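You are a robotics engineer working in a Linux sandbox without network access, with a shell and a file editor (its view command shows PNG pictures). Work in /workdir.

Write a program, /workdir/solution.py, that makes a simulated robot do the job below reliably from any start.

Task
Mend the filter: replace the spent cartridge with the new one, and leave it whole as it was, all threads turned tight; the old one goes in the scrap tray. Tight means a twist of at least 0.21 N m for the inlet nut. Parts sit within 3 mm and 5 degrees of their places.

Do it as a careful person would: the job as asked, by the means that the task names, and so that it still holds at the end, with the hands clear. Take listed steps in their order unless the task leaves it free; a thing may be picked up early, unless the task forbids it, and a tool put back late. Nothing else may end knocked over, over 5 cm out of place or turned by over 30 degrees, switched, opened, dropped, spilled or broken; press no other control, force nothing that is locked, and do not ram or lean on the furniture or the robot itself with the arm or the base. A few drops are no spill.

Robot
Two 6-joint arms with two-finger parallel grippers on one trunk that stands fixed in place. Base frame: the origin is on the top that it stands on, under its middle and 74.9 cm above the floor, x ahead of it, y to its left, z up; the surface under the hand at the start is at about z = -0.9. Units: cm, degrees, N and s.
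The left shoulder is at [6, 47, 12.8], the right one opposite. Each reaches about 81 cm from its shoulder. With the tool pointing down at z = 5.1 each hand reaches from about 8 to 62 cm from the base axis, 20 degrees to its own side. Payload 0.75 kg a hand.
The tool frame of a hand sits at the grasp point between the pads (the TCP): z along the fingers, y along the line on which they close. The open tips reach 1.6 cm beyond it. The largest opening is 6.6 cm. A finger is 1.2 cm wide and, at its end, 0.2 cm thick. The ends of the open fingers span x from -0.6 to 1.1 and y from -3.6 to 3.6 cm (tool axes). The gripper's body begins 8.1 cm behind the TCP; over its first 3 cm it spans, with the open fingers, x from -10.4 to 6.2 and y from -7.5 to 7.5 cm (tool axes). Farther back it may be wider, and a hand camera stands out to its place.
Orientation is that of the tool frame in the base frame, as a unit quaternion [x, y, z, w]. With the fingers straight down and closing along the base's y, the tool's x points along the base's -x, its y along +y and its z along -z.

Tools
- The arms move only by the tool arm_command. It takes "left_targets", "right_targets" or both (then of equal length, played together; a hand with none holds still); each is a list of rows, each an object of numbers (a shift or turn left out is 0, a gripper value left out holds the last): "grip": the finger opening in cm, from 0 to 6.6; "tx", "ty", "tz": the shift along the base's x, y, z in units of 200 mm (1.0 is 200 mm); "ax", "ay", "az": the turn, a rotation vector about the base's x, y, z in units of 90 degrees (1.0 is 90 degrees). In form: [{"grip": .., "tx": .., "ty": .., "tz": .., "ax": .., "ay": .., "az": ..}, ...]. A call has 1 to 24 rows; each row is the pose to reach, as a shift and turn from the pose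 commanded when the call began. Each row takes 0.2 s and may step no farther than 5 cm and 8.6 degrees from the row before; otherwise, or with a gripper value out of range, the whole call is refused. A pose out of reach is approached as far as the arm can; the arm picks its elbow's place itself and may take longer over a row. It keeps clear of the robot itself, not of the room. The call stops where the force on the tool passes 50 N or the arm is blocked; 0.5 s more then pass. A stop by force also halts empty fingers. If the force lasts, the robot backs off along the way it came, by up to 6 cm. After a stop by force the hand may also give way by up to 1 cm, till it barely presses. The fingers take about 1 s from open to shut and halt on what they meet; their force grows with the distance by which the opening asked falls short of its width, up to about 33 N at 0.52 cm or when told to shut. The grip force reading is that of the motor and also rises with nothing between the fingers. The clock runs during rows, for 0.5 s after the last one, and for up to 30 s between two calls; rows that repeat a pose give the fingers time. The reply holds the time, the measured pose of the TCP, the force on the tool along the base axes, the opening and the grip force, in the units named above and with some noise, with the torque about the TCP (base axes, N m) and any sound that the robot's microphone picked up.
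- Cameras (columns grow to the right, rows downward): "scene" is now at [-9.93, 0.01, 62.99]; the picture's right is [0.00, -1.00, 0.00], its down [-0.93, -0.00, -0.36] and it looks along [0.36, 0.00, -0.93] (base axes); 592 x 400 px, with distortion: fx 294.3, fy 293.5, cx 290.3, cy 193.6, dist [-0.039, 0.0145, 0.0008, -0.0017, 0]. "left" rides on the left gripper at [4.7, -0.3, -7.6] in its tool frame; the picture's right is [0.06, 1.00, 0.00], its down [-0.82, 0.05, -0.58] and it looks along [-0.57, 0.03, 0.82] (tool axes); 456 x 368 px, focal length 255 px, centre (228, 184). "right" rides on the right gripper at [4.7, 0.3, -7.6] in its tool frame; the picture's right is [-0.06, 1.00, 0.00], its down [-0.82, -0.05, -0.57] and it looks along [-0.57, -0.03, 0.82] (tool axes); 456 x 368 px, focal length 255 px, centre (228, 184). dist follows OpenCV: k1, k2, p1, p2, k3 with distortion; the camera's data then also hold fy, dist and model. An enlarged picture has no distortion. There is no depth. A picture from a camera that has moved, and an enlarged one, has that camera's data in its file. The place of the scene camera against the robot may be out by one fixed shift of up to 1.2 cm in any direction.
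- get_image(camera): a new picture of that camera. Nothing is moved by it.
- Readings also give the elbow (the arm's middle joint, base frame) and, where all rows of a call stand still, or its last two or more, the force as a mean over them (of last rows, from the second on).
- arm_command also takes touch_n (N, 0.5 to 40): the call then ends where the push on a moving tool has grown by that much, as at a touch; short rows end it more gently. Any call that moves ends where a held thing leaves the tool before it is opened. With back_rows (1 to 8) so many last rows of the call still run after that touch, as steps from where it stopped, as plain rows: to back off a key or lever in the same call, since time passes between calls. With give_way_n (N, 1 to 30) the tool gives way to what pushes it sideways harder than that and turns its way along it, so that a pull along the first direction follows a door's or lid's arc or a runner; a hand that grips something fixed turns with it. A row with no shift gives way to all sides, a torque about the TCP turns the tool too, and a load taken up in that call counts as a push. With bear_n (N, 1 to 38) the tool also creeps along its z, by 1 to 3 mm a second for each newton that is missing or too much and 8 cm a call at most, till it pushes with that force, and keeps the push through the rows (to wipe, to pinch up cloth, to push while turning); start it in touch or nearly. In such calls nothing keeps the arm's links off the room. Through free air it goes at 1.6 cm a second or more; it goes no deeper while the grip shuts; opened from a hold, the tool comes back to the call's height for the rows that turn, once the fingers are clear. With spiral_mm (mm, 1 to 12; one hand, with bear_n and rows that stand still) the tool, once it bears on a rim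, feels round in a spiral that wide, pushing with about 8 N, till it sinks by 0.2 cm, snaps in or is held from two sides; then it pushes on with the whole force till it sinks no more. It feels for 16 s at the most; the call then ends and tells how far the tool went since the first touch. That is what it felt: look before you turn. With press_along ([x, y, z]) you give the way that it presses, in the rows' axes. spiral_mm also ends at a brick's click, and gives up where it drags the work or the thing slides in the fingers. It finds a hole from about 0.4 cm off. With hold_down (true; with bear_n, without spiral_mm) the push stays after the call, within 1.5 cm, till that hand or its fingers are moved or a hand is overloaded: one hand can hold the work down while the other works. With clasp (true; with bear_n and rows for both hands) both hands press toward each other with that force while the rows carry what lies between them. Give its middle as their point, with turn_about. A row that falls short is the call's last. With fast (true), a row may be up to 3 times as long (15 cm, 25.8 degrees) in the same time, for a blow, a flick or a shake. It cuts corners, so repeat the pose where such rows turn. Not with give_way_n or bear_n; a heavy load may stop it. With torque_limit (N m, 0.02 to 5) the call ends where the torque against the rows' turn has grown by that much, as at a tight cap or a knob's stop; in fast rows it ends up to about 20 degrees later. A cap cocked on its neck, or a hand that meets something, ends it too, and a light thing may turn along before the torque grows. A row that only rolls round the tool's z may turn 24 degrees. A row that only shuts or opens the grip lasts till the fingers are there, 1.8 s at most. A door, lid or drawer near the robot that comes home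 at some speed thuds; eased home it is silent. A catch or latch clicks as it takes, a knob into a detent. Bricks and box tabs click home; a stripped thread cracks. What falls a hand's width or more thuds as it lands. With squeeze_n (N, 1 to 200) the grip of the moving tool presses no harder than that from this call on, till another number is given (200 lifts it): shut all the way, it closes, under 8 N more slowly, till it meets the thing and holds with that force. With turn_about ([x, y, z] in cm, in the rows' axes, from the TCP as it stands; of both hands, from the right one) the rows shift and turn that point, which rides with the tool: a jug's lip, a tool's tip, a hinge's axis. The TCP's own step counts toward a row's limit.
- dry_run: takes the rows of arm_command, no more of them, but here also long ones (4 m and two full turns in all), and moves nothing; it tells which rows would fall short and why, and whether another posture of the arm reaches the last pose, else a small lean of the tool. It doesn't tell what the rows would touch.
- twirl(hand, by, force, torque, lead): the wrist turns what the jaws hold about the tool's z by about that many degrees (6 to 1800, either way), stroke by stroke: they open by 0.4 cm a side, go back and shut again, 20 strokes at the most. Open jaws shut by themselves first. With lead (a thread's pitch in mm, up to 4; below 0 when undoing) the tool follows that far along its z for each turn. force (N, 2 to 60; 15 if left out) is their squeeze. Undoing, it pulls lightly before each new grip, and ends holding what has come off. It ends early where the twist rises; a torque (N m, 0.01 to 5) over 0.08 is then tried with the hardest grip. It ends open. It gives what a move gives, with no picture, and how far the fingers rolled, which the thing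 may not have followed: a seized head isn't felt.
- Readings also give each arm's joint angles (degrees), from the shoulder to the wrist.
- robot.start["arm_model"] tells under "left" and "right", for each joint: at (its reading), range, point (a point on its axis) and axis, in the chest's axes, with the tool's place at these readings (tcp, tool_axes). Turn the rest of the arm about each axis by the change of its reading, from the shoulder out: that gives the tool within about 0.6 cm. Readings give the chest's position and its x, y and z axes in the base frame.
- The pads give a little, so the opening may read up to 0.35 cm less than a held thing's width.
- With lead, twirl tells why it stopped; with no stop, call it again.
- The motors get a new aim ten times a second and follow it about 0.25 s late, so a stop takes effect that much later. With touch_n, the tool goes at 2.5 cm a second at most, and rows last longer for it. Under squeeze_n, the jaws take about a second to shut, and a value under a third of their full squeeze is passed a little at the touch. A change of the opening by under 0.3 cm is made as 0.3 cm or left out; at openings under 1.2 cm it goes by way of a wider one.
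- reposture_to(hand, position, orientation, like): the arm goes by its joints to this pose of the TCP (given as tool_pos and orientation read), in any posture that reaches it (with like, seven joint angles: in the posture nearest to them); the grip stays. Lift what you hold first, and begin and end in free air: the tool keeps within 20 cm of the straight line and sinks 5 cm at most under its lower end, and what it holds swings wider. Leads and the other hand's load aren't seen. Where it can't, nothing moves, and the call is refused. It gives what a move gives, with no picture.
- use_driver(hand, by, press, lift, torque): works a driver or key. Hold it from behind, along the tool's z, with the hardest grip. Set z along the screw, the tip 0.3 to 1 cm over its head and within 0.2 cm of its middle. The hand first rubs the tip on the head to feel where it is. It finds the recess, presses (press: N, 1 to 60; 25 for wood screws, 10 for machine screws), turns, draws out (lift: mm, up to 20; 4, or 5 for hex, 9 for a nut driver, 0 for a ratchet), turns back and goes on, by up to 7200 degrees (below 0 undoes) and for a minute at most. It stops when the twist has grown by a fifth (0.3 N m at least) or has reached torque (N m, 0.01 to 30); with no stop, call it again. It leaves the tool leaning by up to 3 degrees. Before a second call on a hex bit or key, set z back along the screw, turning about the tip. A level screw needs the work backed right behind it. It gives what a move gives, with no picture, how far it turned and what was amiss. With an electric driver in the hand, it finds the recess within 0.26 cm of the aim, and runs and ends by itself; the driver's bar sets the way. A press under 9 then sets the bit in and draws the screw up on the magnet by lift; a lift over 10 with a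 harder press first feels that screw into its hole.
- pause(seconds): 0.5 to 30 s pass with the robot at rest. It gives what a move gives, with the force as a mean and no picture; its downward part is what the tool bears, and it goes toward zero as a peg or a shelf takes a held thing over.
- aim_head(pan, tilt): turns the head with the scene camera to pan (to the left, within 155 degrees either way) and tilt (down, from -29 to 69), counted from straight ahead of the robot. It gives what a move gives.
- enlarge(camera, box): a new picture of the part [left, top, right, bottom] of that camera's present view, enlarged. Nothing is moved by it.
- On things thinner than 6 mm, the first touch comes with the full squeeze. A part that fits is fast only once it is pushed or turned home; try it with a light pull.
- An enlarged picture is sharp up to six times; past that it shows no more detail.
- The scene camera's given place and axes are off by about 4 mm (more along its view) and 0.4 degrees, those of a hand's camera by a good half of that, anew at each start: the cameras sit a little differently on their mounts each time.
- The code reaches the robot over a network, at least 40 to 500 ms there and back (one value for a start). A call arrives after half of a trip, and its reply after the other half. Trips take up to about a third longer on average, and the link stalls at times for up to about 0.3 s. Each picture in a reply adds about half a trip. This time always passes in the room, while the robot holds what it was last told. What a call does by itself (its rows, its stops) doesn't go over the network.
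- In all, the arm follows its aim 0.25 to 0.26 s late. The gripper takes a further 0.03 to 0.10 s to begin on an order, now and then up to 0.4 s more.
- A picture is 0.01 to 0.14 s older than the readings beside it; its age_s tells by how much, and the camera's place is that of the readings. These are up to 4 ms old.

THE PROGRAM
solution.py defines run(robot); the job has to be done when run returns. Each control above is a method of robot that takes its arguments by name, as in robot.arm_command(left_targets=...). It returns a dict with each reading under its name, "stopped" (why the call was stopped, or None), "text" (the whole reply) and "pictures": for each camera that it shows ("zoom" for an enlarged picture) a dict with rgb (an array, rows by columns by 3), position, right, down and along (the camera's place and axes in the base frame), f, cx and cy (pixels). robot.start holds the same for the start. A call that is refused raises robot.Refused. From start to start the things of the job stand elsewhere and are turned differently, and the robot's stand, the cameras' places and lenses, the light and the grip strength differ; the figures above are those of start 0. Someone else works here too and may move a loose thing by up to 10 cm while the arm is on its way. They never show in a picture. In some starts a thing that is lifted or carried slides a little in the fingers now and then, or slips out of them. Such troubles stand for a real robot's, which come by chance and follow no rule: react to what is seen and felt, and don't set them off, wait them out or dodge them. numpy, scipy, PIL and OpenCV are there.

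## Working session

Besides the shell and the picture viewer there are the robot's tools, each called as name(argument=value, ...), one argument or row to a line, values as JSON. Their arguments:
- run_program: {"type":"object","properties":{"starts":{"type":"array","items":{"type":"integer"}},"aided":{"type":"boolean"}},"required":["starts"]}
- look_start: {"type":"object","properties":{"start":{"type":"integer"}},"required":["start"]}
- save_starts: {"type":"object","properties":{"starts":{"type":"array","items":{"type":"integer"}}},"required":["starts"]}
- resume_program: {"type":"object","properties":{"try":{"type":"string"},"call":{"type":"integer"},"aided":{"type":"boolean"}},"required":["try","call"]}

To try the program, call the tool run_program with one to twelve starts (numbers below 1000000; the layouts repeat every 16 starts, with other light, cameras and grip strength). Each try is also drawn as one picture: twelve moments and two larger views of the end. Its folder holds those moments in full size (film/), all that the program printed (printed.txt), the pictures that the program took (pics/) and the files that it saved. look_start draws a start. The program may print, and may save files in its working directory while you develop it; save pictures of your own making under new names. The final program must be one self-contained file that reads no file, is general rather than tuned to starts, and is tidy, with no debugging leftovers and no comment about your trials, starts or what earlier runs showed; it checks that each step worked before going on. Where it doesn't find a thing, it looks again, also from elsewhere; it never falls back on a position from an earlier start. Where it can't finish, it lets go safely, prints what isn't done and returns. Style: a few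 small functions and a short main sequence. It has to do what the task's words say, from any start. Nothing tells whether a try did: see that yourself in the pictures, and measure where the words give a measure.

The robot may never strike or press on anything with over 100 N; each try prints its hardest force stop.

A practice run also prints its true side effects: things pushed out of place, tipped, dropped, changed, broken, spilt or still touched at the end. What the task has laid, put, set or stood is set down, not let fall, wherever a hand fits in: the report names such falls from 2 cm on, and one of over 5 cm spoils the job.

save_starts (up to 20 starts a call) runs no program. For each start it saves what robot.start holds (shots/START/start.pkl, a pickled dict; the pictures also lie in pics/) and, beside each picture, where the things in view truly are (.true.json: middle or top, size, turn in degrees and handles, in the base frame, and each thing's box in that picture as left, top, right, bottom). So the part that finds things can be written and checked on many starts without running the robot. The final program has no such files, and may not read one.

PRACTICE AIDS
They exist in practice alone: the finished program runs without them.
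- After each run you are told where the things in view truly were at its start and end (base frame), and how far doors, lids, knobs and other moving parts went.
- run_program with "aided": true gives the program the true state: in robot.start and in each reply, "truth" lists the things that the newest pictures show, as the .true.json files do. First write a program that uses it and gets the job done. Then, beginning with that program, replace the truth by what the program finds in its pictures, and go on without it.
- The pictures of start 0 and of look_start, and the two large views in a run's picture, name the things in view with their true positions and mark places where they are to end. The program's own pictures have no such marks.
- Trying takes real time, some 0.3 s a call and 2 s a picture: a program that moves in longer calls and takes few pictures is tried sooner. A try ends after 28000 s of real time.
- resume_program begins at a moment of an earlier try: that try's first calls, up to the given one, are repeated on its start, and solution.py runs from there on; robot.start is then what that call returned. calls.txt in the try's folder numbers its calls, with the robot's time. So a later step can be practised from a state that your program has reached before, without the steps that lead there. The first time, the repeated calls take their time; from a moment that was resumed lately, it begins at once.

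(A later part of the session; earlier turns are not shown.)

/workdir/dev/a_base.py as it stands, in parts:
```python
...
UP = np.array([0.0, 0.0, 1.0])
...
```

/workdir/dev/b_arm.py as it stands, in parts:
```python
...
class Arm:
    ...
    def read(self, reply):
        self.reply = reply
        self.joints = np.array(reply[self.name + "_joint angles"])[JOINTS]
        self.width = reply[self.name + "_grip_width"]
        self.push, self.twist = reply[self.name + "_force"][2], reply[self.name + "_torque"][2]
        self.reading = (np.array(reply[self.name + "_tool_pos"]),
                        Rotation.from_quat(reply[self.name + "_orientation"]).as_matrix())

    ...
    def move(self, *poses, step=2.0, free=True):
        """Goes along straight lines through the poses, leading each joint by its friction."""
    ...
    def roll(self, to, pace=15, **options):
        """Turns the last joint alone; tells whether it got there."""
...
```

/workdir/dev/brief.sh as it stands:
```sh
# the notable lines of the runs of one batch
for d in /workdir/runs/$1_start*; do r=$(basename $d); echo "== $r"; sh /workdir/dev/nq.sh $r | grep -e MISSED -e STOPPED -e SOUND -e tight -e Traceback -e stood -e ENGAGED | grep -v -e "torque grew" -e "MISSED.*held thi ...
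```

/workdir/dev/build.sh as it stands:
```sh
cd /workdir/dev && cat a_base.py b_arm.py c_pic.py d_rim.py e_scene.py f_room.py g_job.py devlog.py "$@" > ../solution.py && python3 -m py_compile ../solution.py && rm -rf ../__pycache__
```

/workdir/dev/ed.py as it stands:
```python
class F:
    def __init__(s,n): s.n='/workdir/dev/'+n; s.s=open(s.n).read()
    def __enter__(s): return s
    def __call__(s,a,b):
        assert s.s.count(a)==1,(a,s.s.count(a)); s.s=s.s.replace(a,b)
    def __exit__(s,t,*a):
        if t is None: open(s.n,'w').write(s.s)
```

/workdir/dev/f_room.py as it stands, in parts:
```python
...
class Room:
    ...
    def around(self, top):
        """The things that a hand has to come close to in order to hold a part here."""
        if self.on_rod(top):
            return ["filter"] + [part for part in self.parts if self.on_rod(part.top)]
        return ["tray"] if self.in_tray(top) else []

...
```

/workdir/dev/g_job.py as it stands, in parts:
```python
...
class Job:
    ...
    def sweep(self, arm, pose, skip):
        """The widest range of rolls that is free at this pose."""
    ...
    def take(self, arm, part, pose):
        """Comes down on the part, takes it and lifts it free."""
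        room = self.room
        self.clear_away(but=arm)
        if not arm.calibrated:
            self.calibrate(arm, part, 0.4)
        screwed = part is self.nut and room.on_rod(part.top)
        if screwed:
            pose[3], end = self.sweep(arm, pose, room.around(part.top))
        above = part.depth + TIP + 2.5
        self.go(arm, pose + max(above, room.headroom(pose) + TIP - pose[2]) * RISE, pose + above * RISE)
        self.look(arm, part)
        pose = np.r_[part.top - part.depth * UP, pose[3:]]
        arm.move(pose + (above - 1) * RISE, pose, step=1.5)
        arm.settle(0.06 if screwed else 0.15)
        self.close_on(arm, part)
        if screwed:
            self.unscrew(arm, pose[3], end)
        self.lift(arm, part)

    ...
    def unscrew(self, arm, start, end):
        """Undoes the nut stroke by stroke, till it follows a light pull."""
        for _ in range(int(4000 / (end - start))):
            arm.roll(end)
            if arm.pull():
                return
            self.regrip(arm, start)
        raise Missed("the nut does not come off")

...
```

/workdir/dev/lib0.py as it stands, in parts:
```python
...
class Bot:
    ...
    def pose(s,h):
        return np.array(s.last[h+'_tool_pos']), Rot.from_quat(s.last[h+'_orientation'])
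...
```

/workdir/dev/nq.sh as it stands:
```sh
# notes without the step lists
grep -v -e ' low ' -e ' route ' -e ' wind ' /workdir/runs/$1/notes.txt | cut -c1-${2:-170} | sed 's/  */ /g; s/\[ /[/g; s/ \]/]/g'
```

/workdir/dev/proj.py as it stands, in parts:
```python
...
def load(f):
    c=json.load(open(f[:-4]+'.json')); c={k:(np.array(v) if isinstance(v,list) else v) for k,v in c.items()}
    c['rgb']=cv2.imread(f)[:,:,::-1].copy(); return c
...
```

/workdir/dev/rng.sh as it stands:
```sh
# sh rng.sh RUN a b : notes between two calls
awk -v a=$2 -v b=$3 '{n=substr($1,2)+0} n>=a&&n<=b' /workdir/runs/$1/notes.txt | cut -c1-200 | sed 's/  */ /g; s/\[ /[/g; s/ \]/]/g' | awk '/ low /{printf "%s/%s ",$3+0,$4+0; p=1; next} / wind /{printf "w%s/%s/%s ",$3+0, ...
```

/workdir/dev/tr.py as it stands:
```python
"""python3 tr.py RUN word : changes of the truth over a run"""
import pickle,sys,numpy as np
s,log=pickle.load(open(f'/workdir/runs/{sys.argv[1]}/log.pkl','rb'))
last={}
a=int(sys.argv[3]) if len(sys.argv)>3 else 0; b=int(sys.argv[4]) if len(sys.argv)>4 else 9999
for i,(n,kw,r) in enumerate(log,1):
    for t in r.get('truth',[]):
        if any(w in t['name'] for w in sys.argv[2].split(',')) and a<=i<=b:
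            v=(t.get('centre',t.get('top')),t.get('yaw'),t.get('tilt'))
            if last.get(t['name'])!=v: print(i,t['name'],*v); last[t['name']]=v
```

```bash
cd /workdir/runs; cat > /workdir/dev/cum.py <<'EOF'
"""python3 cum.py RUN a b hand : reading minus summed command"""
import sys,pickle,numpy as np
from scipy.spatial.transform import Rotation as Ro
np.set_printoptions(precision=2,suppress=True,linewidth=200)
s,log=pickle.load(open(f'/workdir/runs/{sys.argv[1]}/log.pkl','rb')); a,b=int(sys.argv[2]),int(sys.argv[3]); h=sys.argv[4]
P=np.array(s[h+'_tool_pos']); Q=Ro.from_quat(s[h+'_orientation'])
for i,(n,kw,r) in enumerate(log,1):
    if n=='reposture_to' and kw['hand']==h: P,Q=np.array(kw['position']),Ro.from_quat(kw['orientation'])
    rows=kw.get(h+'_targets')
    if n!='arm_command' or not rows: continue
    l=rows[-1]; P=P+20*np.array([l.get(k,0) for k in('tx','ty','tz')]); Q=Ro.from_rotvec([90*l.get(k,0) for k in('ax','ay','az')],degrees=True)*Q
    p,q=np.array(r[h+'_tool_pos']),Ro.from_quat(r[h+'_orientation'])
    if r['stopped']: P,Q=p,q
    if a<=i<=b: print(i,len(rows),'g' if 'grip' in l else '',p,'lag',p-P,(q*Q.inv()).as_rotvec(degrees=True).round(1),r[h+'_force'],r[h+'_joint angles'][-1],r[h+'_grip_width'],(r['stopped'] or '')[8:50])
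EOF
python3 /workdir/dev/cum.py 039_start95 100 175 left
```

```text
100 1 g [15.11  9.5  14.89] lag [-0.14  0.19 -1.33] [ 2.1  0.4 -0.1] [0.5, -2.1, -2.4] 147.2 4.46 
101 14  [15.19  9.51 14.89] lag [-0.06  0.21 -1.33] [2.  0.4 0.5] [-0.9, -1.5, -1.9] -152.3 4.46 
103 3  [15.19  9.51 14.92] lag [-0.06  0.16 -1.8 ] [ 2.6  0.7 -0.1] [0.0, -0.8, -5.0] -152.9 4.46 
104 5  [15.01  9.45 15.08] lag [-0.18 -0.06  0.04] [ 0.2  0.3 -0.4] [-0.3, -2.3, 4.3] -153.1 4.46 
105 5  [15.16  9.51 14.95] lag [-0.1  -0.04 -0.04] [-0.1  0.2 -0.5] [-0.7, -0.6, 3.4] -153.1 4.46 
106 1 g [15.17  9.46 14.8 ] lag [-0.09 -0.09 -0.19] [ 0.   0.2 -0.2] [-1.7, -0.2, 0.7] -152.9 2.84 
107 21  [15.1   9.49 14.91] lag [-0.16 -0.07 -0.08] [ 0.   0.3 -1. ] [-0.2, -3.1, 10.1] 146.4 2.84 
108 3  [15.1   9.48 14.92] lag [-0.16  0.16 -1.15] [ 1.1  0.3 -0.3] [-1.7, 5.7, -12.0] 147.3 2.84 
109 3  [15.1   9.48 14.92] lag [-0.15  0.11 -1.85] [ 1.9  0.5 -0.1] [-0.7, -2.6, -18.6] 147.4 2.84 
110 1  [15.1   9.48 14.92] lag [-0.15  0.13 -1.35] [ 1.9  0.5 -0.1] [-0.2, -3.1, -12.9] 147.4 2.84 
111 1 g [15.13  9.49 14.92] lag [-0.12  0.14 -1.35] [ 1.9  0.5 -0.1] [0.0, -4.1, -1.0] 147.4 4.46 
112 14  [15.16  9.59 14.92] lag [-0.09  0.25 -1.35] [2.2 0.5 0.4] [0.1, 0.6, -3.4] -152.2 4.46 
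114 3  [15.15  9.58 15.28] lag [-0.09  0.18 -1.69] [ 2.6  0.6 -0.1] [0.2, -1.0, -4.5] -152.5 4.46 
115 5  [15.06  9.6  15.08] lag [-0.15  0.07 -0.01] [ 0.1  0.1 -0.4] [0.2, -1.9, 4.7] -153.0 4.46 
116 5  [15.11  9.49 15.11] lag [-0.13  0.01 -0.01] [-0.1  0.1 -0.2] [-0.1, -2.1, 4.7] -152.9 4.46 
117 1 g [15.16  9.5  15.02] lag [-0.08  0.02 -0.1 ] [ 0.1  0.2 -0.2] [-1.8, 1.4, 2.1] -152.9 2.84 
118 21  [15.09  9.52 15.12] lag [-0.16  0.03 -0.  ] [ 0.2  0.3 -0.9] [-2.0, 1.2, 8.6] 146.5 2.84 
119 3  [15.13  9.51 15.24] lag [-0.15  0.23 -0.86] [ 1.3  0.3 -0.3] [-2.1, 7.1, -4.8] 147.1 2.84 
120 3  [15.12  9.51 15.33] lag [-0.15  0.18 -1.46] [ 2.   0.4 -0.3] [-1.1, 1.1, -4.7] 147.1 2.84 
121 3  [15.15  9.61 15.45] lag [-0.11  0.22 -2.01] [ 3.   0.6 -0.3] [-0.1, -0.1, -6.5] 147.0 2.84 
122 3  [15.16  9.54 15.81] lag [-0.09  0.13 -1.88] [ 2.8  0.6 -0.2] [-0.4, 1.4, -6.7] 147.0 2.84 
123 8  [15.18  9.51 18.07] lag [0. 0. 0.] [0. 0. 0.] [-0.6, 3.0, -1.5] 147.0 0.0 in row 5 (left hand): the held thing left 
124 1 g [15.19  9.51 18.07] lag [0.01 0.   0.  ] [ 0.1 -0.1 -0.1] [-0.4, 1.1, -0.2] 147.0 6.6 
125 4  [15.25  9.44 20.49] lag [ 0.   -0.14 -1.2 ] [ 1.7  0.3 -0.2] [-0.4, 0.9, -5.9] 147.1 6.6 
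126 1 g [15.25  9.44 20.5 ] lag [ 0.   -0.14 -1.19] [ 1.7  0.3 -0.2] [-0.4, 1.4, -6.6] 147.1 6.6 
127 24  [23.54 31.69 29.32] lag [ 0.17 -0.26 -0.25] [ 0.9  2.2 -0. ] [-0.2, -0.9, -6.5] 46.4 6.6 
128 14  [27.47 42.66 33.45] lag [-0.16 -0.1   0.31] [-0.2  1.2  0.1] [-6.4, 0.6, -8.5] -3.1 6.6 
135 24  [19.41 20.81 24.13] lag [-0.05  0.39  0.24] [ 1.6 -0.4  0.7] [-3.2, 6.8, -4.9] -102.0 6.6 
136 14  [15.14  9.88 19.51] lag [0.1  0.46 0.1 ] [ 0.9 -0.7  0.7] [-0.7, 9.9, -3.0] -152.3 6.6 
138 6  [15.03  9.38 15.65] lag [0.03 0.01 0.7 ] [-0.3 -1.1 -0.1] [0.5, -2.2, 4.3] -153.0 6.6 
139 5  [15.04  9.35 15.37] lag [-0.14 -0.13  0.7 ] [-0.3 -1.  -0.4] [0.1, -2.4, 5.7] -152.7 6.6 
140 5  [15.12  9.6  15.31] lag [-0.12  0.01  0.74] [-0.3 -1.  -0.3] [0.1, -1.5, 5.3] -152.8 6.6 
141 5  [15.1   9.51 15.23] lag [-0.15 -0.02  0.73] [-0.3 -0.9 -0.4] [-0.3, -2.0, 4.7] -153.0 6.6 
142 1 g [15.15  9.52 15.06] lag [-0.1  -0.01  0.56] [-0.  -0.9 -0.2] [-0.2, -0.7, 2.2] -152.8 2.81 
143 21  [16.86 11.18 15.18] lag [0. 0. 0.] [0. 0. 0.] [-0.4, 2.8, -1.2] -18.2 0.0 in row 10 (left hand): the held thing left
144 1 g [16.97 11.29 15.22] lag [0.11 0.11 0.04] [ 0.2 -0.2 -0.2] [0.7, -1.1, 2.1] -18.4 6.6 
145 6  [16.91 11.18 19.69] lag [-0.02 -0.07 -1.14] [ 1.7  0.4 -0.2] [0.0, 1.0, -6.0] -19.2 6.6 
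146 1 g [16.91 11.2  19.73] lag [-0.02 -0.05 -1.1 ] [ 1.7  0.4 -0.2] [-0.3, -0.8, -5.9] -19.2 6.6 
147 15  [27.63 42.41 33.03] lag [-0.15 -0.14  0.19] [ 0.3 -0.5 -0.8] [-6.1, 1.4, -8.3] -3.2 6.6 
154 24  [19.46 20.57 24.01] lag [-0.11  0.3   0.22] [0.6 1.1 0.4] [-2.8, 7.8, -5.2] -103.4 6.6 
155 14  [15.26  9.65 19.39] lag [0.05 0.34 0.17] [1.6 1.1 0.3] [-1.9, 9.4, -3.9] -153.7 6.6 
157 6  [14.98  9.36 15.53] lag [ 0.   -0.04  0.65] [0.7 0.8 0. ] [0.2, -1.8, 4.3] -153.4 6.6 
158 5  [15.29  9.57 15.31] lag [-0.21 -0.06  0.64] [ 0.6  0.8 -0.5] [0.4, -2.7, 3.6] -153.3 6.6 
159 5  [15.18  9.51 15.19] lag [-0.19 -0.09  0.6 ] [ 0.7  1.1 -0.6] [0.6, -1.8, 5.1] -153.3 6.6 
160 5  [15.21  9.63 15.2 ] lag [-0.09  0.02  0.61] [ 0.6  0.9 -0.6] [-0.1, -2.8, 3.0] -153.1 6.6 
161 5  [15.03  9.54 15.22] lag [-0.19 -0.01  0.64] [ 0.5  1.  -0.5] [-0.5, -1.6, 3.8] -152.9 6.6 
162 1 g [15.12  9.52 15.07] lag [-0.1  -0.03  0.49] [ 0.7  0.8 -0.1] [1.4, -3.5, 8.6] -152.4 2.81 
163 21  [15.09  9.55 15.12] lag [-0.13 -0.01  0.54] [ 0.6  0.1 -1. ] [-0.4, 4.3, 0.6] 147.3 2.81 
164 3  [15.06  9.8  15.31] lag [-0.15  0.08 -0.03] [ 1.3  0.1 -0.3] [-1.8, 6.7, -2.5] 147.9 2.81 
165 3  [15.03  9.93 15.41] lag [-0.17  0.18 -0.53] [ 2.4  0.3 -0.2] [-1.5, 5.0, -5.2] 147.9 2.81 
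166 3  [15.06  9.99 15.6 ] lag [-0.14  0.2  -0.93] [ 3.2  0.4 -0.2] [-0.9, 3.5, -5.8] 147.9 2.81 
167 3  [15.06  9.95 15.76] lag [-0.14  0.15 -1.  ] [ 3.3  0.5 -0.1] [-0.6, 0.5, -5.4] 147.9 2.81 
168 8  [15.12  9.75 18.46] lag [-0.1 -0.1 -1.3] [ 3.7  0.6 -0.2] [-0.3, 0.1, -6.9] 147.9 2.81 
170 3  [15.16  9.31 18.54] lag [-0.12 -0.24 -0.62] [2.7 0.3 0.1] [0.7, -8.9, 1.1] 147.8 2.81 
171 24  [ 9.66 15.78 14.5 ] lag [ 0.03 -0.1  -0.29] [ 1.4 -0.7  0.4] [1.6, -10.2, 1.2] 30.9 2.81 
172 13  [ 4.46 21.76  6.63] lag [ 0.07  0.07 -0.02] [ 0.9 -0.5  0.2] [-0.2, -8.1, -0.6] -3.0 2.81 
174 5  [ 4.32 21.76  2.55] lag [-0.08 -0.07  0.71] [-0.6 -0.3 -0.1] [0.2, -1.5, 4.0] -2.5 2.81 
175 3  [ 4.4  21.77  1.92] lag [-0.09 -0.08  0.68] [-0.9 -0.3 -0.2] [-1.6, -2.1, 3.3] -2.6 2.81 
```

```bash
cd /workdir; cat > solution.py <<'EOF'
import numpy as np
from scipy.spatial.transform import Rotation as Ro
def show(s):
    print(s["stopped"],s["left_tool_pos"],s["left_force"],s["left_torque"],s["left_grip_width"],s["left_joint angles"][-1],[(t.get("centre"),t.get("yaw"),t.get("tilt")) for t in s.get("truth",[]) if "nut" in t["name"]])
def run(robot):
    s=robot.start; show(s)
    z=-Ro.from_quat(s["left_orientation"]).as_matrix()[:,2]
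    row=lambda a: dict(zip(("ax","ay","az"),(Ro.from_rotvec(z*a,degrees=True).as_rotvec(degrees=True)/90).tolist()))
    print(robot.dry_run(left_targets=[row(14.3*i) for i in range(1,22)])["text"][:600])
    for k in range(9):
        show(robot.arm_command(left_targets=[row(14.3),row(28.6)]))
EOF
```

```text
(no output)
```

resume_program(
  try="046_start2003",
  call=525,
  aided=true,
)

```text
start 2003: the program ran to its end; ended at 882 s after 10 calls; force stops 0; side effects: sf nut is still touched; picture: runs/051_start2003/film.png
truly, at the start (base frame, cm): new cartridge middle [16.7, -8.2, 1.0], turned 142.0 degrees; filter housing middle [14.4, 8.7, 7.7], turned -99.0 degrees; inlet nut middle [14.4, 8.7, 13.5], turned 56.0 degrees; scrap top [5.8, -25.4, -0.5], turned -99.0 degrees; leaflet middle [44.2, 17.0, 11.6], turned -104.0 degrees; scrap tray middle [5.8, -25.4, 0.8], turned -99.0 degrees
truly, at the end (base frame, cm): filter housing middle [14.5, 8.7, 7.7], turned -99.0 degrees; inlet nut middle [14.4, 8.7, 14.2], turned -130.0 degrees; spent cartridge middle [6.1, -25.2, 1.3], turned -136.0 degrees; scrap top [5.8, -25.1, -0.5], turned -99.0 degrees; leaflet middle [44.2, 17.0, 11.6], turned -104.0 degrees; scrap tray middle [5.8, -25.1, 0.8], turned -99.0 degrees
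None [14.55, 9.18, 14.93] [-0.4, 1.0, 2.3] [0.13, -0.09, 0.0] 2.85 -152.4 [([14.4, 8.7, 14.2], -34.0, 0)]
left hand would fall short: row 13, 14, 15, 16, 17, 18, 19, 20, 21 (row 13: joint 6 at its end (1 is at the shoulder); short by 0.1 cm and 151.0 degrees; another posture of the arm reaches the last pose)
None [15.05, 9.03, 14.92] [6.0, -4.0, 0.1] [0.06, 0.09, -0.47] 2.82 -125.9 [([14.4, 8.7, 14.2], -31.0, 0)]
None [15.49, 9.34, 14.93] [6.6, 1.9, -0.2] [-0.27, 0.04, -0.32] 2.62 -97.1 [([14.4, 8.7, 14.2], -31.0, 0)]
stopped in row 2 (left hand): the held thing left the tool; the commanded pose is now the measured one [16.56, 10.18, 14.88] [-0.1, -1.5, 0.5] [-0.06, 0.03, 0.0] 0.0 -67.6 [([14.4, 8.7, 14.2], -76.0, 0)]
None [16.48, 10.45, 15.15] [-2.7, 9.7, -4.5] [-0.12, -0.1, -0.02] 0.0 -40.5 [([14.4, 8.7, 14.2], -76.0, 0)]
None [16.47, 10.44, 15.14] [-3.6, 10.3, -3.0] [-0.14, -0.1, -0.03] 0.0 -12.3 [([14.4, 8.7, 14.2], -78.0, 0)]
None [16.43, 10.43, 15.14] [-3.7, 6.9, -1.6] [0.0, -0.02, -0.02] 0.0 15.4 [([14.4, 8.7, 14.2], -78.0, 0)]
None [16.57, 10.37, 15.13] [-0.8, 4.3, 1.4] [-0.01, -0.05, -0.09] 0.0 43.0 [([14.4, 8.7, 14.2], -82.0, 0)]
None [17.02, 10.26, 14.98] [4.4, -5.8, 4.3] [0.15, 0.0, -0.02] 0.0 70.7 [([14.4, 8.7, 14.2], -112.0, 0)]
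None [16.98, 10.22, 14.69] [6.5, -7.3, 6.3] [0.16, 0.04, -0.04] 0.0 99.2 [([14.4, 8.7, 14.2], -130.0, 0)]
```

```bash
cd /workdir; cp solution.py /tmp/x1.py; cp dev/final_v1.py solution.py
```

```text
(no output)
```

```bash
cd /workdir; python3 - <<'EOF'
s=open('/tmp/x1.py').read()
s=s[:s.index('    print(robot.dry_run')]+'''    show(robot.arm_command(left_targets=[row(-12),row(-24)]))
    for k in range(5):
        show(robot.arm_command(left_targets=[row(7),row(14)]))
    show(robot.arm_command(left_targets=[{"tz":0.02*i} for i in range(1,6)]))
'''
open('solution.py','w').write(s)
EOF
```

```text
(no output)
```

resume_program(
  try="046_start2003",
  call=525,
  aided=true,
)

```text
start 2003: the program ran to its end; ended at 879 s after 7 calls; force stops 0; side effects: sf nut is still touched; picture: runs/052_start2003/film.png
truly, at the start (base frame, cm): new cartridge middle [16.7, -8.2, 1.0], turned 142.0 degrees; filter housing middle [14.4, 8.7, 7.7], turned -99.0 degrees; inlet nut middle [14.4, 8.7, 13.5], turned 56.0 degrees; scrap top [5.8, -25.4, -0.5], turned -99.0 degrees; leaflet middle [44.2, 17.0, 11.6], turned -104.0 degrees; scrap tray middle [5.8, -25.4, 0.8], turned -99.0 degrees
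truly, at the end (base frame, cm): filter housing middle [14.5, 8.7, 7.7], turned -99.0 degrees; inlet nut middle [14.4, 9.0, 15.3], turned 12.0 degrees; spent cartridge middle [6.1, -25.2, 1.3], turned -136.0 degrees; scrap top [5.8, -25.1, -0.5], turned -99.0 degrees; leaflet middle [44.2, 17.0, 11.6], turned -104.0 degrees; scrap tray middle [5.8, -25.1, 0.8], turned -99.0 degrees
None [14.55, 9.18, 14.93] [-0.4, 1.0, 2.3] [0.13, -0.09, 0.0] 2.85 -152.4 [([14.4, 8.7, 14.2], -34.0, 0)]
None [14.55, 9.18, 14.92] [1.0, 2.1, 3.6] [-0.11, 0.08, 0.04] 2.85 -174.9 [([14.4, 8.7, 14.2], -56.0, 0)]
None [14.56, 9.18, 14.92] [-1.0, -1.3, 10.5] [0.14, -0.05, -0.08] 2.85 -163.0 [([14.4, 8.7, 14.2], -44.0, 0)]
None [14.57, 9.18, 14.93] [0.3, 0.1, 8.4] [-0.15, 0.11, -0.02] 2.85 -148.8 [([14.4, 8.7, 14.2], -30.0, 0)]
None [14.58, 9.2, 14.93] [-1.4, 0.7, 9.3] [-0.21, 0.11, -0.05] 2.85 -134.9 [([14.5, 8.7, 14.2], -16.0, 0)]
None [14.58, 9.2, 14.93] [0.5, -3.2, 9.3] [-0.16, 0.11, -0.02] 2.85 -121.0 [([14.5, 8.7, 14.2], -2.0, 0)]
None [14.57, 9.2, 14.93] [-0.1, -2.6, 7.2] [-0.21, 0.13, -0.06] 2.85 -106.7 [([14.4, 8.7, 14.2], 12.0, 0)]
None [14.58, 9.49, 16.03] [-1.1, 6.1, -5.1] [-0.17, 0.01, -0.03] 2.85 -106.3 [([14.4, 9.0, 15.3], 12.0, 2)]
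```

```bash
cd /workdir; cp dev/final_v1.py solution.py
```

```text
(no output)
```

```bash
cd /workdir/dev; cat > /tmp/e4.py <<'EOF'
from ed import F
with F('g_job.py') as rep:
    rep('''            pose[3], end = self.sweep(arm, pose, room.around(part.top))
''','''            start, end = self.sweep(arm, pose, room.around(part.top))
            pose[3] = start
''')
    rep('''        pose = np.r_[part.top - part.depth * UP, pose[3:]]
        arm.move(pose + (above - 1)''','''        pose = np.r_[part.top - part.depth * UP, pose[3:]]
        if screwed and part.top[2] > part.seat[2] + 0.3:
            pose[3] += 25      # room to turn it in a little, as a nut may jam at the very end of its thread
        arm.move(pose + (above - 1)''')
    rep('''            self.unscrew(arm, pose[3], end)
''','''            self.unscrew(arm, start, end)
''')
    rep('''        for _ in range(int(4000 / (end - start))):
            arm.roll(end)
''','''        arm.roll(start)
        for _ in range(int(4000 / (end - start))):
            arm.roll(end)
''')
EOF
PYTHONPATH=. python3 /tmp/e4.py && sh build.sh && echo ok
```

```text
ok
```

run_program(
  starts=[168,169,170,171,172,173,174,175,188,189,190,191],
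  aided=true,
)

```text
start 168: the program ran to its end; ended at 1010 s after 577 calls; force stops 0; side effects: none; picture: runs/053_start168/film.png
truly, at the start (base frame, cm): new cartridge middle [17.5, 6.9, 1.8], turned -60.0 degrees; filter housing middle [13.8, -11.4, 8.8], turned 100.0 degrees; inlet nut middle [13.8, -11.4, 14.8], turned 40.0 degrees; scrap top [10.4, 23.6, 0.4], turned 100.0 degrees; scrap tray middle [10.4, 23.6, 1.7], turned 100.0 degrees
truly, at the end (base frame, cm): filter housing middle [13.7, -11.4, 8.8], turned 102.0 degrees; inlet nut middle [13.8, -11.4, 14.7], turned -78.0 degrees; spent cartridge middle [10.2, 22.9, 2.2], turned 63.0 degrees; scrap top [10.4, 23.4, 0.4], turned 100.0 degrees; scrap tray middle [10.4, 23.4, 1.7], turned 100.0 degrees
The filter is mended.

start 169: the program ran to its end; ended at 988 s after 631 calls; force stops 0; side effects: none; picture: runs/053_start169/film.png
truly, at the start (base frame, cm): new cartridge middle [5.6, -9.0, 0.9], turned -131.0 degrees; filter housing middle [8.6, 4.4, 7.5], turned -93.0 degrees; inlet nut middle [8.6, 4.4, 13.3], turned 14.0 degrees; scrap top [1.7, -23.3, -0.5], turned -102.0 degrees; leaflet middle [24.5, -1.5, 11.6], turned -100.0 degrees; scrap tray middle [1.7, -23.3, 0.7], turned -102.0 degrees
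truly, at the end (base frame, cm): filter housing middle [8.6, 4.4, 7.5], turned -92.0 degrees; inlet nut middle [8.6, 4.4, 13.2], turned -60.0 degrees; spent cartridge middle [1.5, -22.7, 1.3], turned -34.0 degrees; scrap top [1.7, -23.3, -0.5], turned -102.0 degrees
The filter is mended.

start 170: the program ran to its end; ended at 1068 s after 643 calls; force stops 0; side effects: none; picture: runs/053_start170/film.png
truly, at the start (base frame, cm): new cartridge middle [11.0, 4.1, 1.1], turned 127.0 degrees; filter housing middle [20.3, 10.6, 7.7], turned -96.0 degrees; inlet nut middle [20.3, 10.6, 13.4], turned 51.0 degrees; scrap top [7.6, -17.1, -0.2], turned 76.0 degrees; leaflet middle [39.9, -4.1, 12.5], turned -98.0 degrees
truly, at the end (base frame, cm): filter housing middle [20.3, 10.5, 7.7], turned -95.0 degrees; inlet nut middle [20.3, 10.6, 13.3], turned -36.0 degrees; spent cartridge middle [7.2, -16.2, 1.5], turned -104.0 degrees; scrap top [7.6, -17.1, -0.2], turned 76.0 degrees
The filter is mended.

start 171: the program ran to its end; ended at 991 s after 578 calls; force stops 0; side effects: none; picture: runs/053_start171/film.png
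truly, at the start (base frame, cm): new cartridge middle [15.0, -9.4, 1.2], turned 27.0 degrees; filter housing middle [11.9, 10.8, 7.9], turned -85.0 degrees; inlet nut middle [11.9, 10.8, 13.8], turned 128.0 degrees; scrap top [12.2, -24.3, -0.2], turned -85.0 degrees; leaflet middle [35.8, 9.7, 12.8], turned -75.0 degrees; scrap tray middle [12.2, -24.3, 1.1], turned -85.0 degrees
truly, at the end (base frame, cm): filter housing middle [12.0, 10.8, 7.9], turned -82.0 degrees; inlet nut middle [11.9, 10.8, 13.7], turned -173.0 degrees; spent cartridge middle [11.9, -24.4, 1.6], turned -151.0 degrees; scrap top [12.2, -24.2, -0.2], turned -85.0 degrees; scrap tray middle [12.2, -24.2, 1.1], turned -85.0 degrees; leaflet middle [35.8, 9.7, 12.8], turned -75.0 degrees
The filter is mended.

start 172: the program ran to its end; ended at 1241 s after 761 calls; force stops 0; side effects: none; picture: runs/053_start172/film.png
truly, at the start (base frame, cm): new cartridge middle [-4.9, -14.2, 0.9], turned 50.0 degrees; filter housing middle [5.1, 9.0, 7.7], turned -93.0 degrees; inlet nut middle [5.1, 9.0, 13.5], turned -93.0 degrees; scrap top [0.4, -25.8, -0.5], turned -93.0 degrees; leaflet middle [24.5, 9.2, 12.8], turned -102.0 degrees; scrap tray middle [0.4, -25.8, 0.8], turned -93.0 degrees
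truly, at the end (base frame, cm): filter housing middle [5.2, 9.0, 7.7], turned -93.0 degrees; inlet nut middle [5.1, 9.0, 13.5], turned 81.0 degrees; spent cartridge middle [0.8, -26.0, 1.3], turned -139.0 degrees; scrap top [0.4, -25.8, -0.5], turned -93.0 degrees; leaflet middle [24.5, 9.2, 12.8], turned -102.0 degrees
The filter is mended.

start 173: the program ran to its end; ended at 913 s after 539 calls; force stops 0; side effects: none; picture: runs/053_start173/film.png
truly, at the start (base frame, cm): new cartridge middle [21.3, -5.0, 1.2], turned -69.0 degrees; filter housing middle [13.2, 5.4, 7.8], turned -102.0 degrees; inlet nut middle [13.2, 5.4, 13.5], turned -5.0 degrees; scrap top [2.9, -28.1, -0.1], turned -102.0 degrees; leaflet middle [45.1, -2.5, 12.3], turned -102.0 degrees; scrap tray middle [2.9, -28.1, 1.2], turned -102.0 degrees
truly, at the end (base frame, cm): filter housing middle [13.2, 5.4, 7.8], turned -104.0 degrees; inlet nut middle [13.2, 5.4, 13.5], turned -12.0 degrees; spent cartridge middle [3.2, -28.0, 1.6], turned -86.0 degrees; scrap top [2.8, -28.0, -0.1], turned -102.0 degrees; scrap tray middle [2.8, -28.0, 1.2], turned -102.0 degrees
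The filter is mended.

start 174: the program ran to its end; ended at 1189 s after 611 calls; force stops 0; side effects: none; picture: runs/053_start174/film.png
truly, at the start (base frame, cm): new cartridge middle [18.6, 11.9, 1.0], turned 135.0 degrees; filter housing middle [12.1, -9.1, 7.7], turned 102.0 degrees; inlet nut middle [12.1, -9.1, 13.6], turned 7.0 degrees; scrap top [8.0, 25.8, -0.4], turned 102.0 degrees; scrap tray middle [8.0, 25.8, 1.0], turned 102.0 degrees
truly, at the end (base frame, cm): filter housing middle [12.1, -9.1, 7.7], turned 103.0 degrees; inlet nut middle [12.1, -9.1, 13.5], turned 170.0 degrees; spent cartridge middle [7.4, 25.2, 1.4], turned 55.0 degrees; scrap top [8.0, 25.8, -0.4], turned 102.0 degrees; scrap tray middle [8.0, 25.8, 1.0], turned 102.0 degrees
The filter is mended.

start 175: the program ran to its end; ended at 1056 s after 613 calls; force stops 0; side effects: none; picture: runs/053_start175/film.png
truly, at the start (base frame, cm): new cartridge middle [24.9, 11.4, 1.3], turned 72.0 degrees; filter housing middle [14.9, 10.0, 8.0], turned -101.0 degrees; inlet nut middle [14.9, 10.0, 13.7], turned -101.0 degrees; scrap top [5.3, -23.8, -0.1], turned -101.0 degrees; leaflet middle [42.1, -2.1, 12.4], turned -114.0 degrees; scrap tray middle [5.3, -23.8, 1.2], turned -101.0 degrees
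truly, at the end (base frame, cm): new cartridge middle [15.0, 10.0, 6.2], turned 80.0 degrees; filter housing middle [15.0, 10.1, 8.0], turned 178.0 degrees; inlet nut middle [14.9, 10.0, 13.7], turned -98.0 degrees; spent cartridge middle [4.9, -23.7, 1.7], turned -106.0 degrees; scrap top [5.3, -23.7, -0.1], turned -101.0 degrees; scrap tray middle [5.3, -23.7, 1.2], turned -101.0 degrees
The filter is mended.

start 188: the program ran to its end; ended at 1470 s after 842 calls; force stops 0; side effects: none; picture: runs/053_start188/film.png
truly, at the start (base frame, cm): new cartridge middle [-4.9, -14.2, 0.9], turned 50.0 degrees; filter housing middle [5.1, 9.0, 7.7], turned -93.0 degrees; inlet nut middle [5.1, 9.0, 13.5], turned -93.0 degrees; scrap top [0.4, -25.8, -0.5], turned -93.0 degrees; leaflet middle [24.5, 9.2, 12.8], turned -102.0 degrees; scrap tray middle [0.4, -25.8, 0.8], turned -93.0 degrees
truly, at the end (base frame, cm): filter housing middle [5.2, 9.0, 7.7], turned -102.0 degrees; inlet nut middle [5.1, 9.0, 13.5], turned -65.0 degrees; spent cartridge middle [0.7, -25.6, 1.3], turned -124.0 degrees; scrap top [0.4, -25.8, -0.5], turned -93.0 degrees; leaflet middle [24.5, 9.2, 12.8], turned -102.0 degrees
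The filter is mended.

start 189: the program ran to its end; ended at 923 s after 547 calls; force stops 0; side effects: none; picture: runs/053_start189/film.png
truly, at the start (base frame, cm): new cartridge middle [21.3, -5.0, 1.2], turned -69.0 degrees; filter housing middle [13.2, 5.4, 7.8], turned -102.0 degrees; inlet nut middle [13.2, 5.4, 13.5], turned -5.0 degrees; scrap top [2.9, -28.1, -0.1], turned -102.0 degrees; leaflet middle [45.1, -2.5, 12.3], turned -102.0 degrees; scrap tray middle [2.9, -28.1, 1.2], turned -102.0 degrees
truly, at the end (base frame, cm): filter housing middle [13.2, 5.4, 7.8], turned -103.0 degrees; inlet nut middle [13.2, 5.4, 13.5], turned -12.0 degrees; spent cartridge middle [2.5, -28.1, 1.6], turned -84.0 degrees; scrap top [2.8, -28.0, -0.1], turned -102.0 degrees; scrap tray middle [2.8, -28.0, 1.2], turned -102.0 degrees
The filter is mended.

start 190: the program ran to its end; ended at 1101 s after 598 calls; force stops 0; side effects: none; picture: runs/053_start190/film.png
truly, at the start (base frame, cm): new cartridge middle [18.6, 11.9, 1.0], turned 135.0 degrees; filter housing middle [12.1, -9.1, 7.7], turned 102.0 degrees; inlet nut middle [12.1, -9.1, 13.6], turned 7.0 degrees; scrap top [8.0, 25.8, -0.4], turned 102.0 degrees; scrap tray middle [8.0, 25.8, 1.0], turned 102.0 degrees
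truly, at the end (base frame, cm): filter housing middle [12.1, -9.1, 7.7], turned 101.0 degrees; inlet nut middle [12.1, -9.1, 13.5], turned 176.0 degrees; spent cartridge middle [7.5, 25.0, 1.4], turned 56.0 degrees; scrap top [8.0, 25.8, -0.4], turned 102.0 degrees; scrap tray middle [8.0, 25.8, 1.0], turned 102.0 degrees
The filter is mended.

start 191: the program ran to its end; ended at 1021 s after 557 calls; force stops 0; side effects: none; picture: runs/053_start191/film.png
truly, at the start (base frame, cm): new cartridge middle [24.9, 11.4, 1.3], turned 72.0 degrees; filter housing middle [14.9, 10.0, 8.0], turned -101.0 degrees; inlet nut middle [14.9, 10.0, 13.7], turned -101.0 degrees; scrap top [5.3, -23.8, -0.1], turned -101.0 degrees; leaflet middle [42.1, -2.1, 12.4], turned -114.0 degrees; scrap tray middle [5.3, -23.8, 1.2], turned -101.0 degrees
truly, at the end (base frame, cm): new cartridge middle [14.9, 10.0, 6.2], turned -2.0 degrees; filter housing middle [14.9, 10.0, 8.0], turned -101.0 degrees; inlet nut middle [14.9, 10.0, 13.7], turned -63.0 degrees; spent cartridge middle [4.9, -24.0, 1.7], turned -149.0 degrees; scrap top [5.3, -23.8, -0.1], turned -101.0 degrees; scrap tray middle [5.3, -23.8, 1.2], turned -101.0 degrees
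The filter is mended.
```

```bash
cd /workdir/dev; sh brief.sh 053
```

```text
== 053_start168
[568] tight [0.56]
== 053_start169
[622] tight [0.53]
== 053_start170
[634] tight [0.57]
== 053_start171
[569] tight [0.33 0.32 0.23 0.24 0.12 0.2 0.29 0.51]
== 053_start172
[752] tight [0.42 0.53]
== 053_start173
[530] tight [0.19 0.26 0.36 0.45]
== 053_start174
[602] tight [0.61]
== 053_start175
[147] STOPPED  10 (left hand): the held thing left the tool
[280] MISSED the new cartridge is not where it was
[486] NOT ENGAGED 0
[604] tight [0.16 0.29 0.3 0.45]
== 053_start188
[833] tight [0.32 0.36 0.3 0.23 0.2 0.14 0.25 0.38 0.46]
== 053_start189
[538] tight [0.14 0.22 0.34 0.45]
== 053_start190
[589] tight [0.34 0.25 0.33 0.44 0.51]
== 053_start191
[548] tight [0.36 0.43 0.55]
```

```bash
cd /workdir/dev; for r in 053_start172 053_start188; do python3 tr.py $r "inlet nut" | awk '{printf "%s:%s/%s ",$1,$6,$7}' | sed 's/\]//g; s/\.0 / /g'; echo; grep -e " wind " ../runs/$r/notes.txt | awk '{printf "%s/%s ",$3+0,$5}'; echo; done; sh rng.sh 053_start175 140 175 | cut -c1-150
```

```text
1:13.5/-93 51:13.6/67 53:13.6/68 61:13.7/-133 71:13.7/26 72:13.7/27 81:13.8/-173 82:13.8/-172 85:13.8/-171 90:13.9/-12 101:13.9/147 102:13.9/148 112:14.0/-52 116:14.0/-51 122:14.1/107 123:14.1/108 133:14.1/-93 135:14.1/-92 136:14.1/-93 143:14.1/-92 144:14.2/67 145:14.2/68 148:14.2/69 153:14.2/-132 155:14.3/-132 157:14.2/-132 163:14.2/-131 164:14.3/28 175:14.4/-172 176:14.4/-171 184:14.4/-13 185:14.4/-12 193:14.5/147 202:14.5/148 203:14.6/-52 204:14.6/-52 205:14.7/-52 206:14.8/-52 207:14.9/-52 208:14.9/-52 209:14.6/-62 213:14.6/-62 214:14.6/97 215:14.7/98 217:14.9/98 218:15.0/98 219:18.3/98 221:18.0/98 222:14.3/-17 223:5.6/-45 225:1.2/-45 226:1.0/-45 227:0.6/-45 228:0.4/-45 229:0.3/-45 556:0.3/-45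 557:3.4/-45 559:5.2/-45 560:14.4/70 561:16.6/99 563:15.7/99 564:15.7/99 565:15.7/99 566:15.5/99 567:15.2/99 568:14.9/99 569:14.6/100 572:14.5/65 576:14.5/66 584:14.5/-49 585:14.5/-93 597:14.4/152 598:14.4/108 599:14.4/107 606:14.4/108 608:14.4/-7 609:14.4/-52 618:14.3/-166 619:14.3/149 621:14.3/150 627:14.2/36 628:14.2/-9 638:14.2/-124 639:14.2/-169 645:14.2/-168 647:14.1/77 648:14.1/33 656:14.1/-81 657:14.0/-126 667:14.0/120 668:14.0/74 678:13.9/-40 679:13.9/-85 689:13.9/161 690:13.8/116 699:13.8/1 700:13.8/-44 708:13.7/-158 709:13.7/157 720:13.7/43 721:13.7/-2 722:13.7/-3 728:13.7/-2 730:13.6/-117 731:13.6/-162 742:13.5/84 751:13.5/83 752:13.5/81 
35/0.02 -10/0.09 35/0.07 -10/0.07 35/0.07 -10/0.07 35/0.07 -10/0.01 35/0.02 -10/0.08 35/0.04 -10/0.10 35/0.05 -10/0.06 35/0.05 -10/0.06 35/0.07 -10/0.02 35/0.05 -10/0.05 35/-0.02 -10/0.05 35/0.02 -10/0.06 35/0.03 -10/0.02 35/0.09 -10/0.00 35/0.04 -10/0.07 35/0.33 
1:13.5/-93 52:13.6/67 53:13.6/68 61:13.7/-134 62:13.7/-133 73:13.7/26 84:13.7/27 85:13.8/-173 93:13.9/-14 104:13.9/145 105:13.9/146 114:14.0/-54 115:14.0/-53 125:14.1/106 135:14.1/-95 143:14.1/-94 144:14.2/65 147:14.2/66 154:14.2/-135 168:14.3/24 169:14.3/25 180:14.4/-175 192:14.4/-15 205:14.5/144 217:14.6/-56 218:14.8/-56 219:14.9/-56 220:15.1/-56 221:15.3/-56 222:18.3/-56 224:17.9/-56 225:14.7/175 226:5.6/142 228:1.3/142 229:0.9/142 230:0.8/142 231:0.4/142 232:0.4/142 234:0.3/142 620:3.5/142 622:5.5/142 623:12.8/-80 624:16.7/-47 626:15.6/-47 627:15.6/-47 628:15.3/-47 629:15.1/-47 630:14.8/-47 631:14.6/-47 633:14.5/-82 644:14.5/165 645:14.5/120 654:14.5/121 656:14.4/6 657:14.4/-39 666:14.4/-40 667:14.4/-155 668:14.4/160 679:14.3/46 680:14.3/1 690:14.2/-113 691:14.2/-158 692:14.2/-159 699:14.2/-158 700:14.2/-159 701:14.2/86 702:14.2/41 711:14.1/-73 712:14.1/-118 722:14.1/128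 723:14.0/83 734:14.0/-32 735:14.0/-77 746:13.9/168 747:13.9/123 756:13.9/124 758:13.9/10 759:13.8/-35 769:13.8/-150 770:13.8/166 771:13.8/165 780:13.7/51 781:13.7/6 792:13.7/-105 793:13.7/-149 803:13.6/96 804:13.6/51 812:13.6/52 814:13.5/-62 825:13.5/-63 826:13.5/-64 833:13.5/-65 
35/0.09 -10/0.09 35/0.09 -10/0.06 35/0.10 -10/0.08 35/0.07 -10/0.10 35/0.06 -10/0.08 35/0.08 -10/0.11 35/0.10 -10/0.10 35/0.07 -10/0.04 35/0.06 -10/0.10 35/0.08 -10/0.06 35/0.10 -10/0.07 35/0.11 -10/0.04 35/0.07 -10/0.06 35/0.10 -10/0.07 35/0.06 -10/0.08 35/0.33 
[140] spot new cartridge 1.20 [24.62 11.17 1.85] [0.59 0.2 -1.02] 1.33
[140] plan housing [1.93] left [14.15 9.62 10.52 0. 0. 0.] [26. 22. 6.55 0. 0. 0.] True
[142] look housing [14.17 9.58 12.24] [0.02 -0.04 0.03] 1.08
[144] grasp housing [-0.06 -0.05 -0. 0.26 -0.15 -0.11] 4.96 5.09
[146] in hand housing [0.03 -0.02 -0.15] [-0.67 -0. 0.] 1.19 [1.77] 4.96
[147] STOPPED stopped in row 10 (left hand): the held thing left the tool; the commanded pose is now the measured one
[147] MISSED the left hand did not get there (stopped in row 10 (left hand): the held thing left the tool; the commanded pose is now the measured one)
[152] spot inlet nut 1.20 [14. 25.81 1.18] [-0.04 0.03 -0.71] 1.19
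[153] spot new cartridge 1.20 [24.59 11.16 1.91] [0.55 0.19 -0.96] 1.29
[156] spot housing 1.20 [14.84 10.16 12.06] [0.69 0.53 -0.15] 0.72
[156] plan housing [1.93] left [14.15 9.62 10.52 0. 0. 0.] [26. 22. 6.55 0. 0. 0.] True
[158] look housing [14.24 9.38 12.58] [0.09 -0.25 0.37] 0.77
[160] grasp housing [-0.06 0.1 0.11 0.13 0.18 -0.05] 4.98 5.09
[162] in hand housing [0.44 0.02 -0.98] [3.21 1.32 0.1] 1.02 [0.72] 4.98
[163] route [1.73 0.63 1.52] [-3.74 -3.9 5.77] 2.24 0.93 2.24
[165] in hand housing [0.09 -0. -0.17] [-0.35 -1.26 -0.03] 1.18 [1.59] 4.98
3.4/0.07 4.5/0.05 9.6/0.13 
[170] down housing [-0.03 0.03 0.23 -0.04 0.13 0.19]
[174] look housing [26.04 21.97 8.32] [0.06 -0.07 -0.15] 1.49
```

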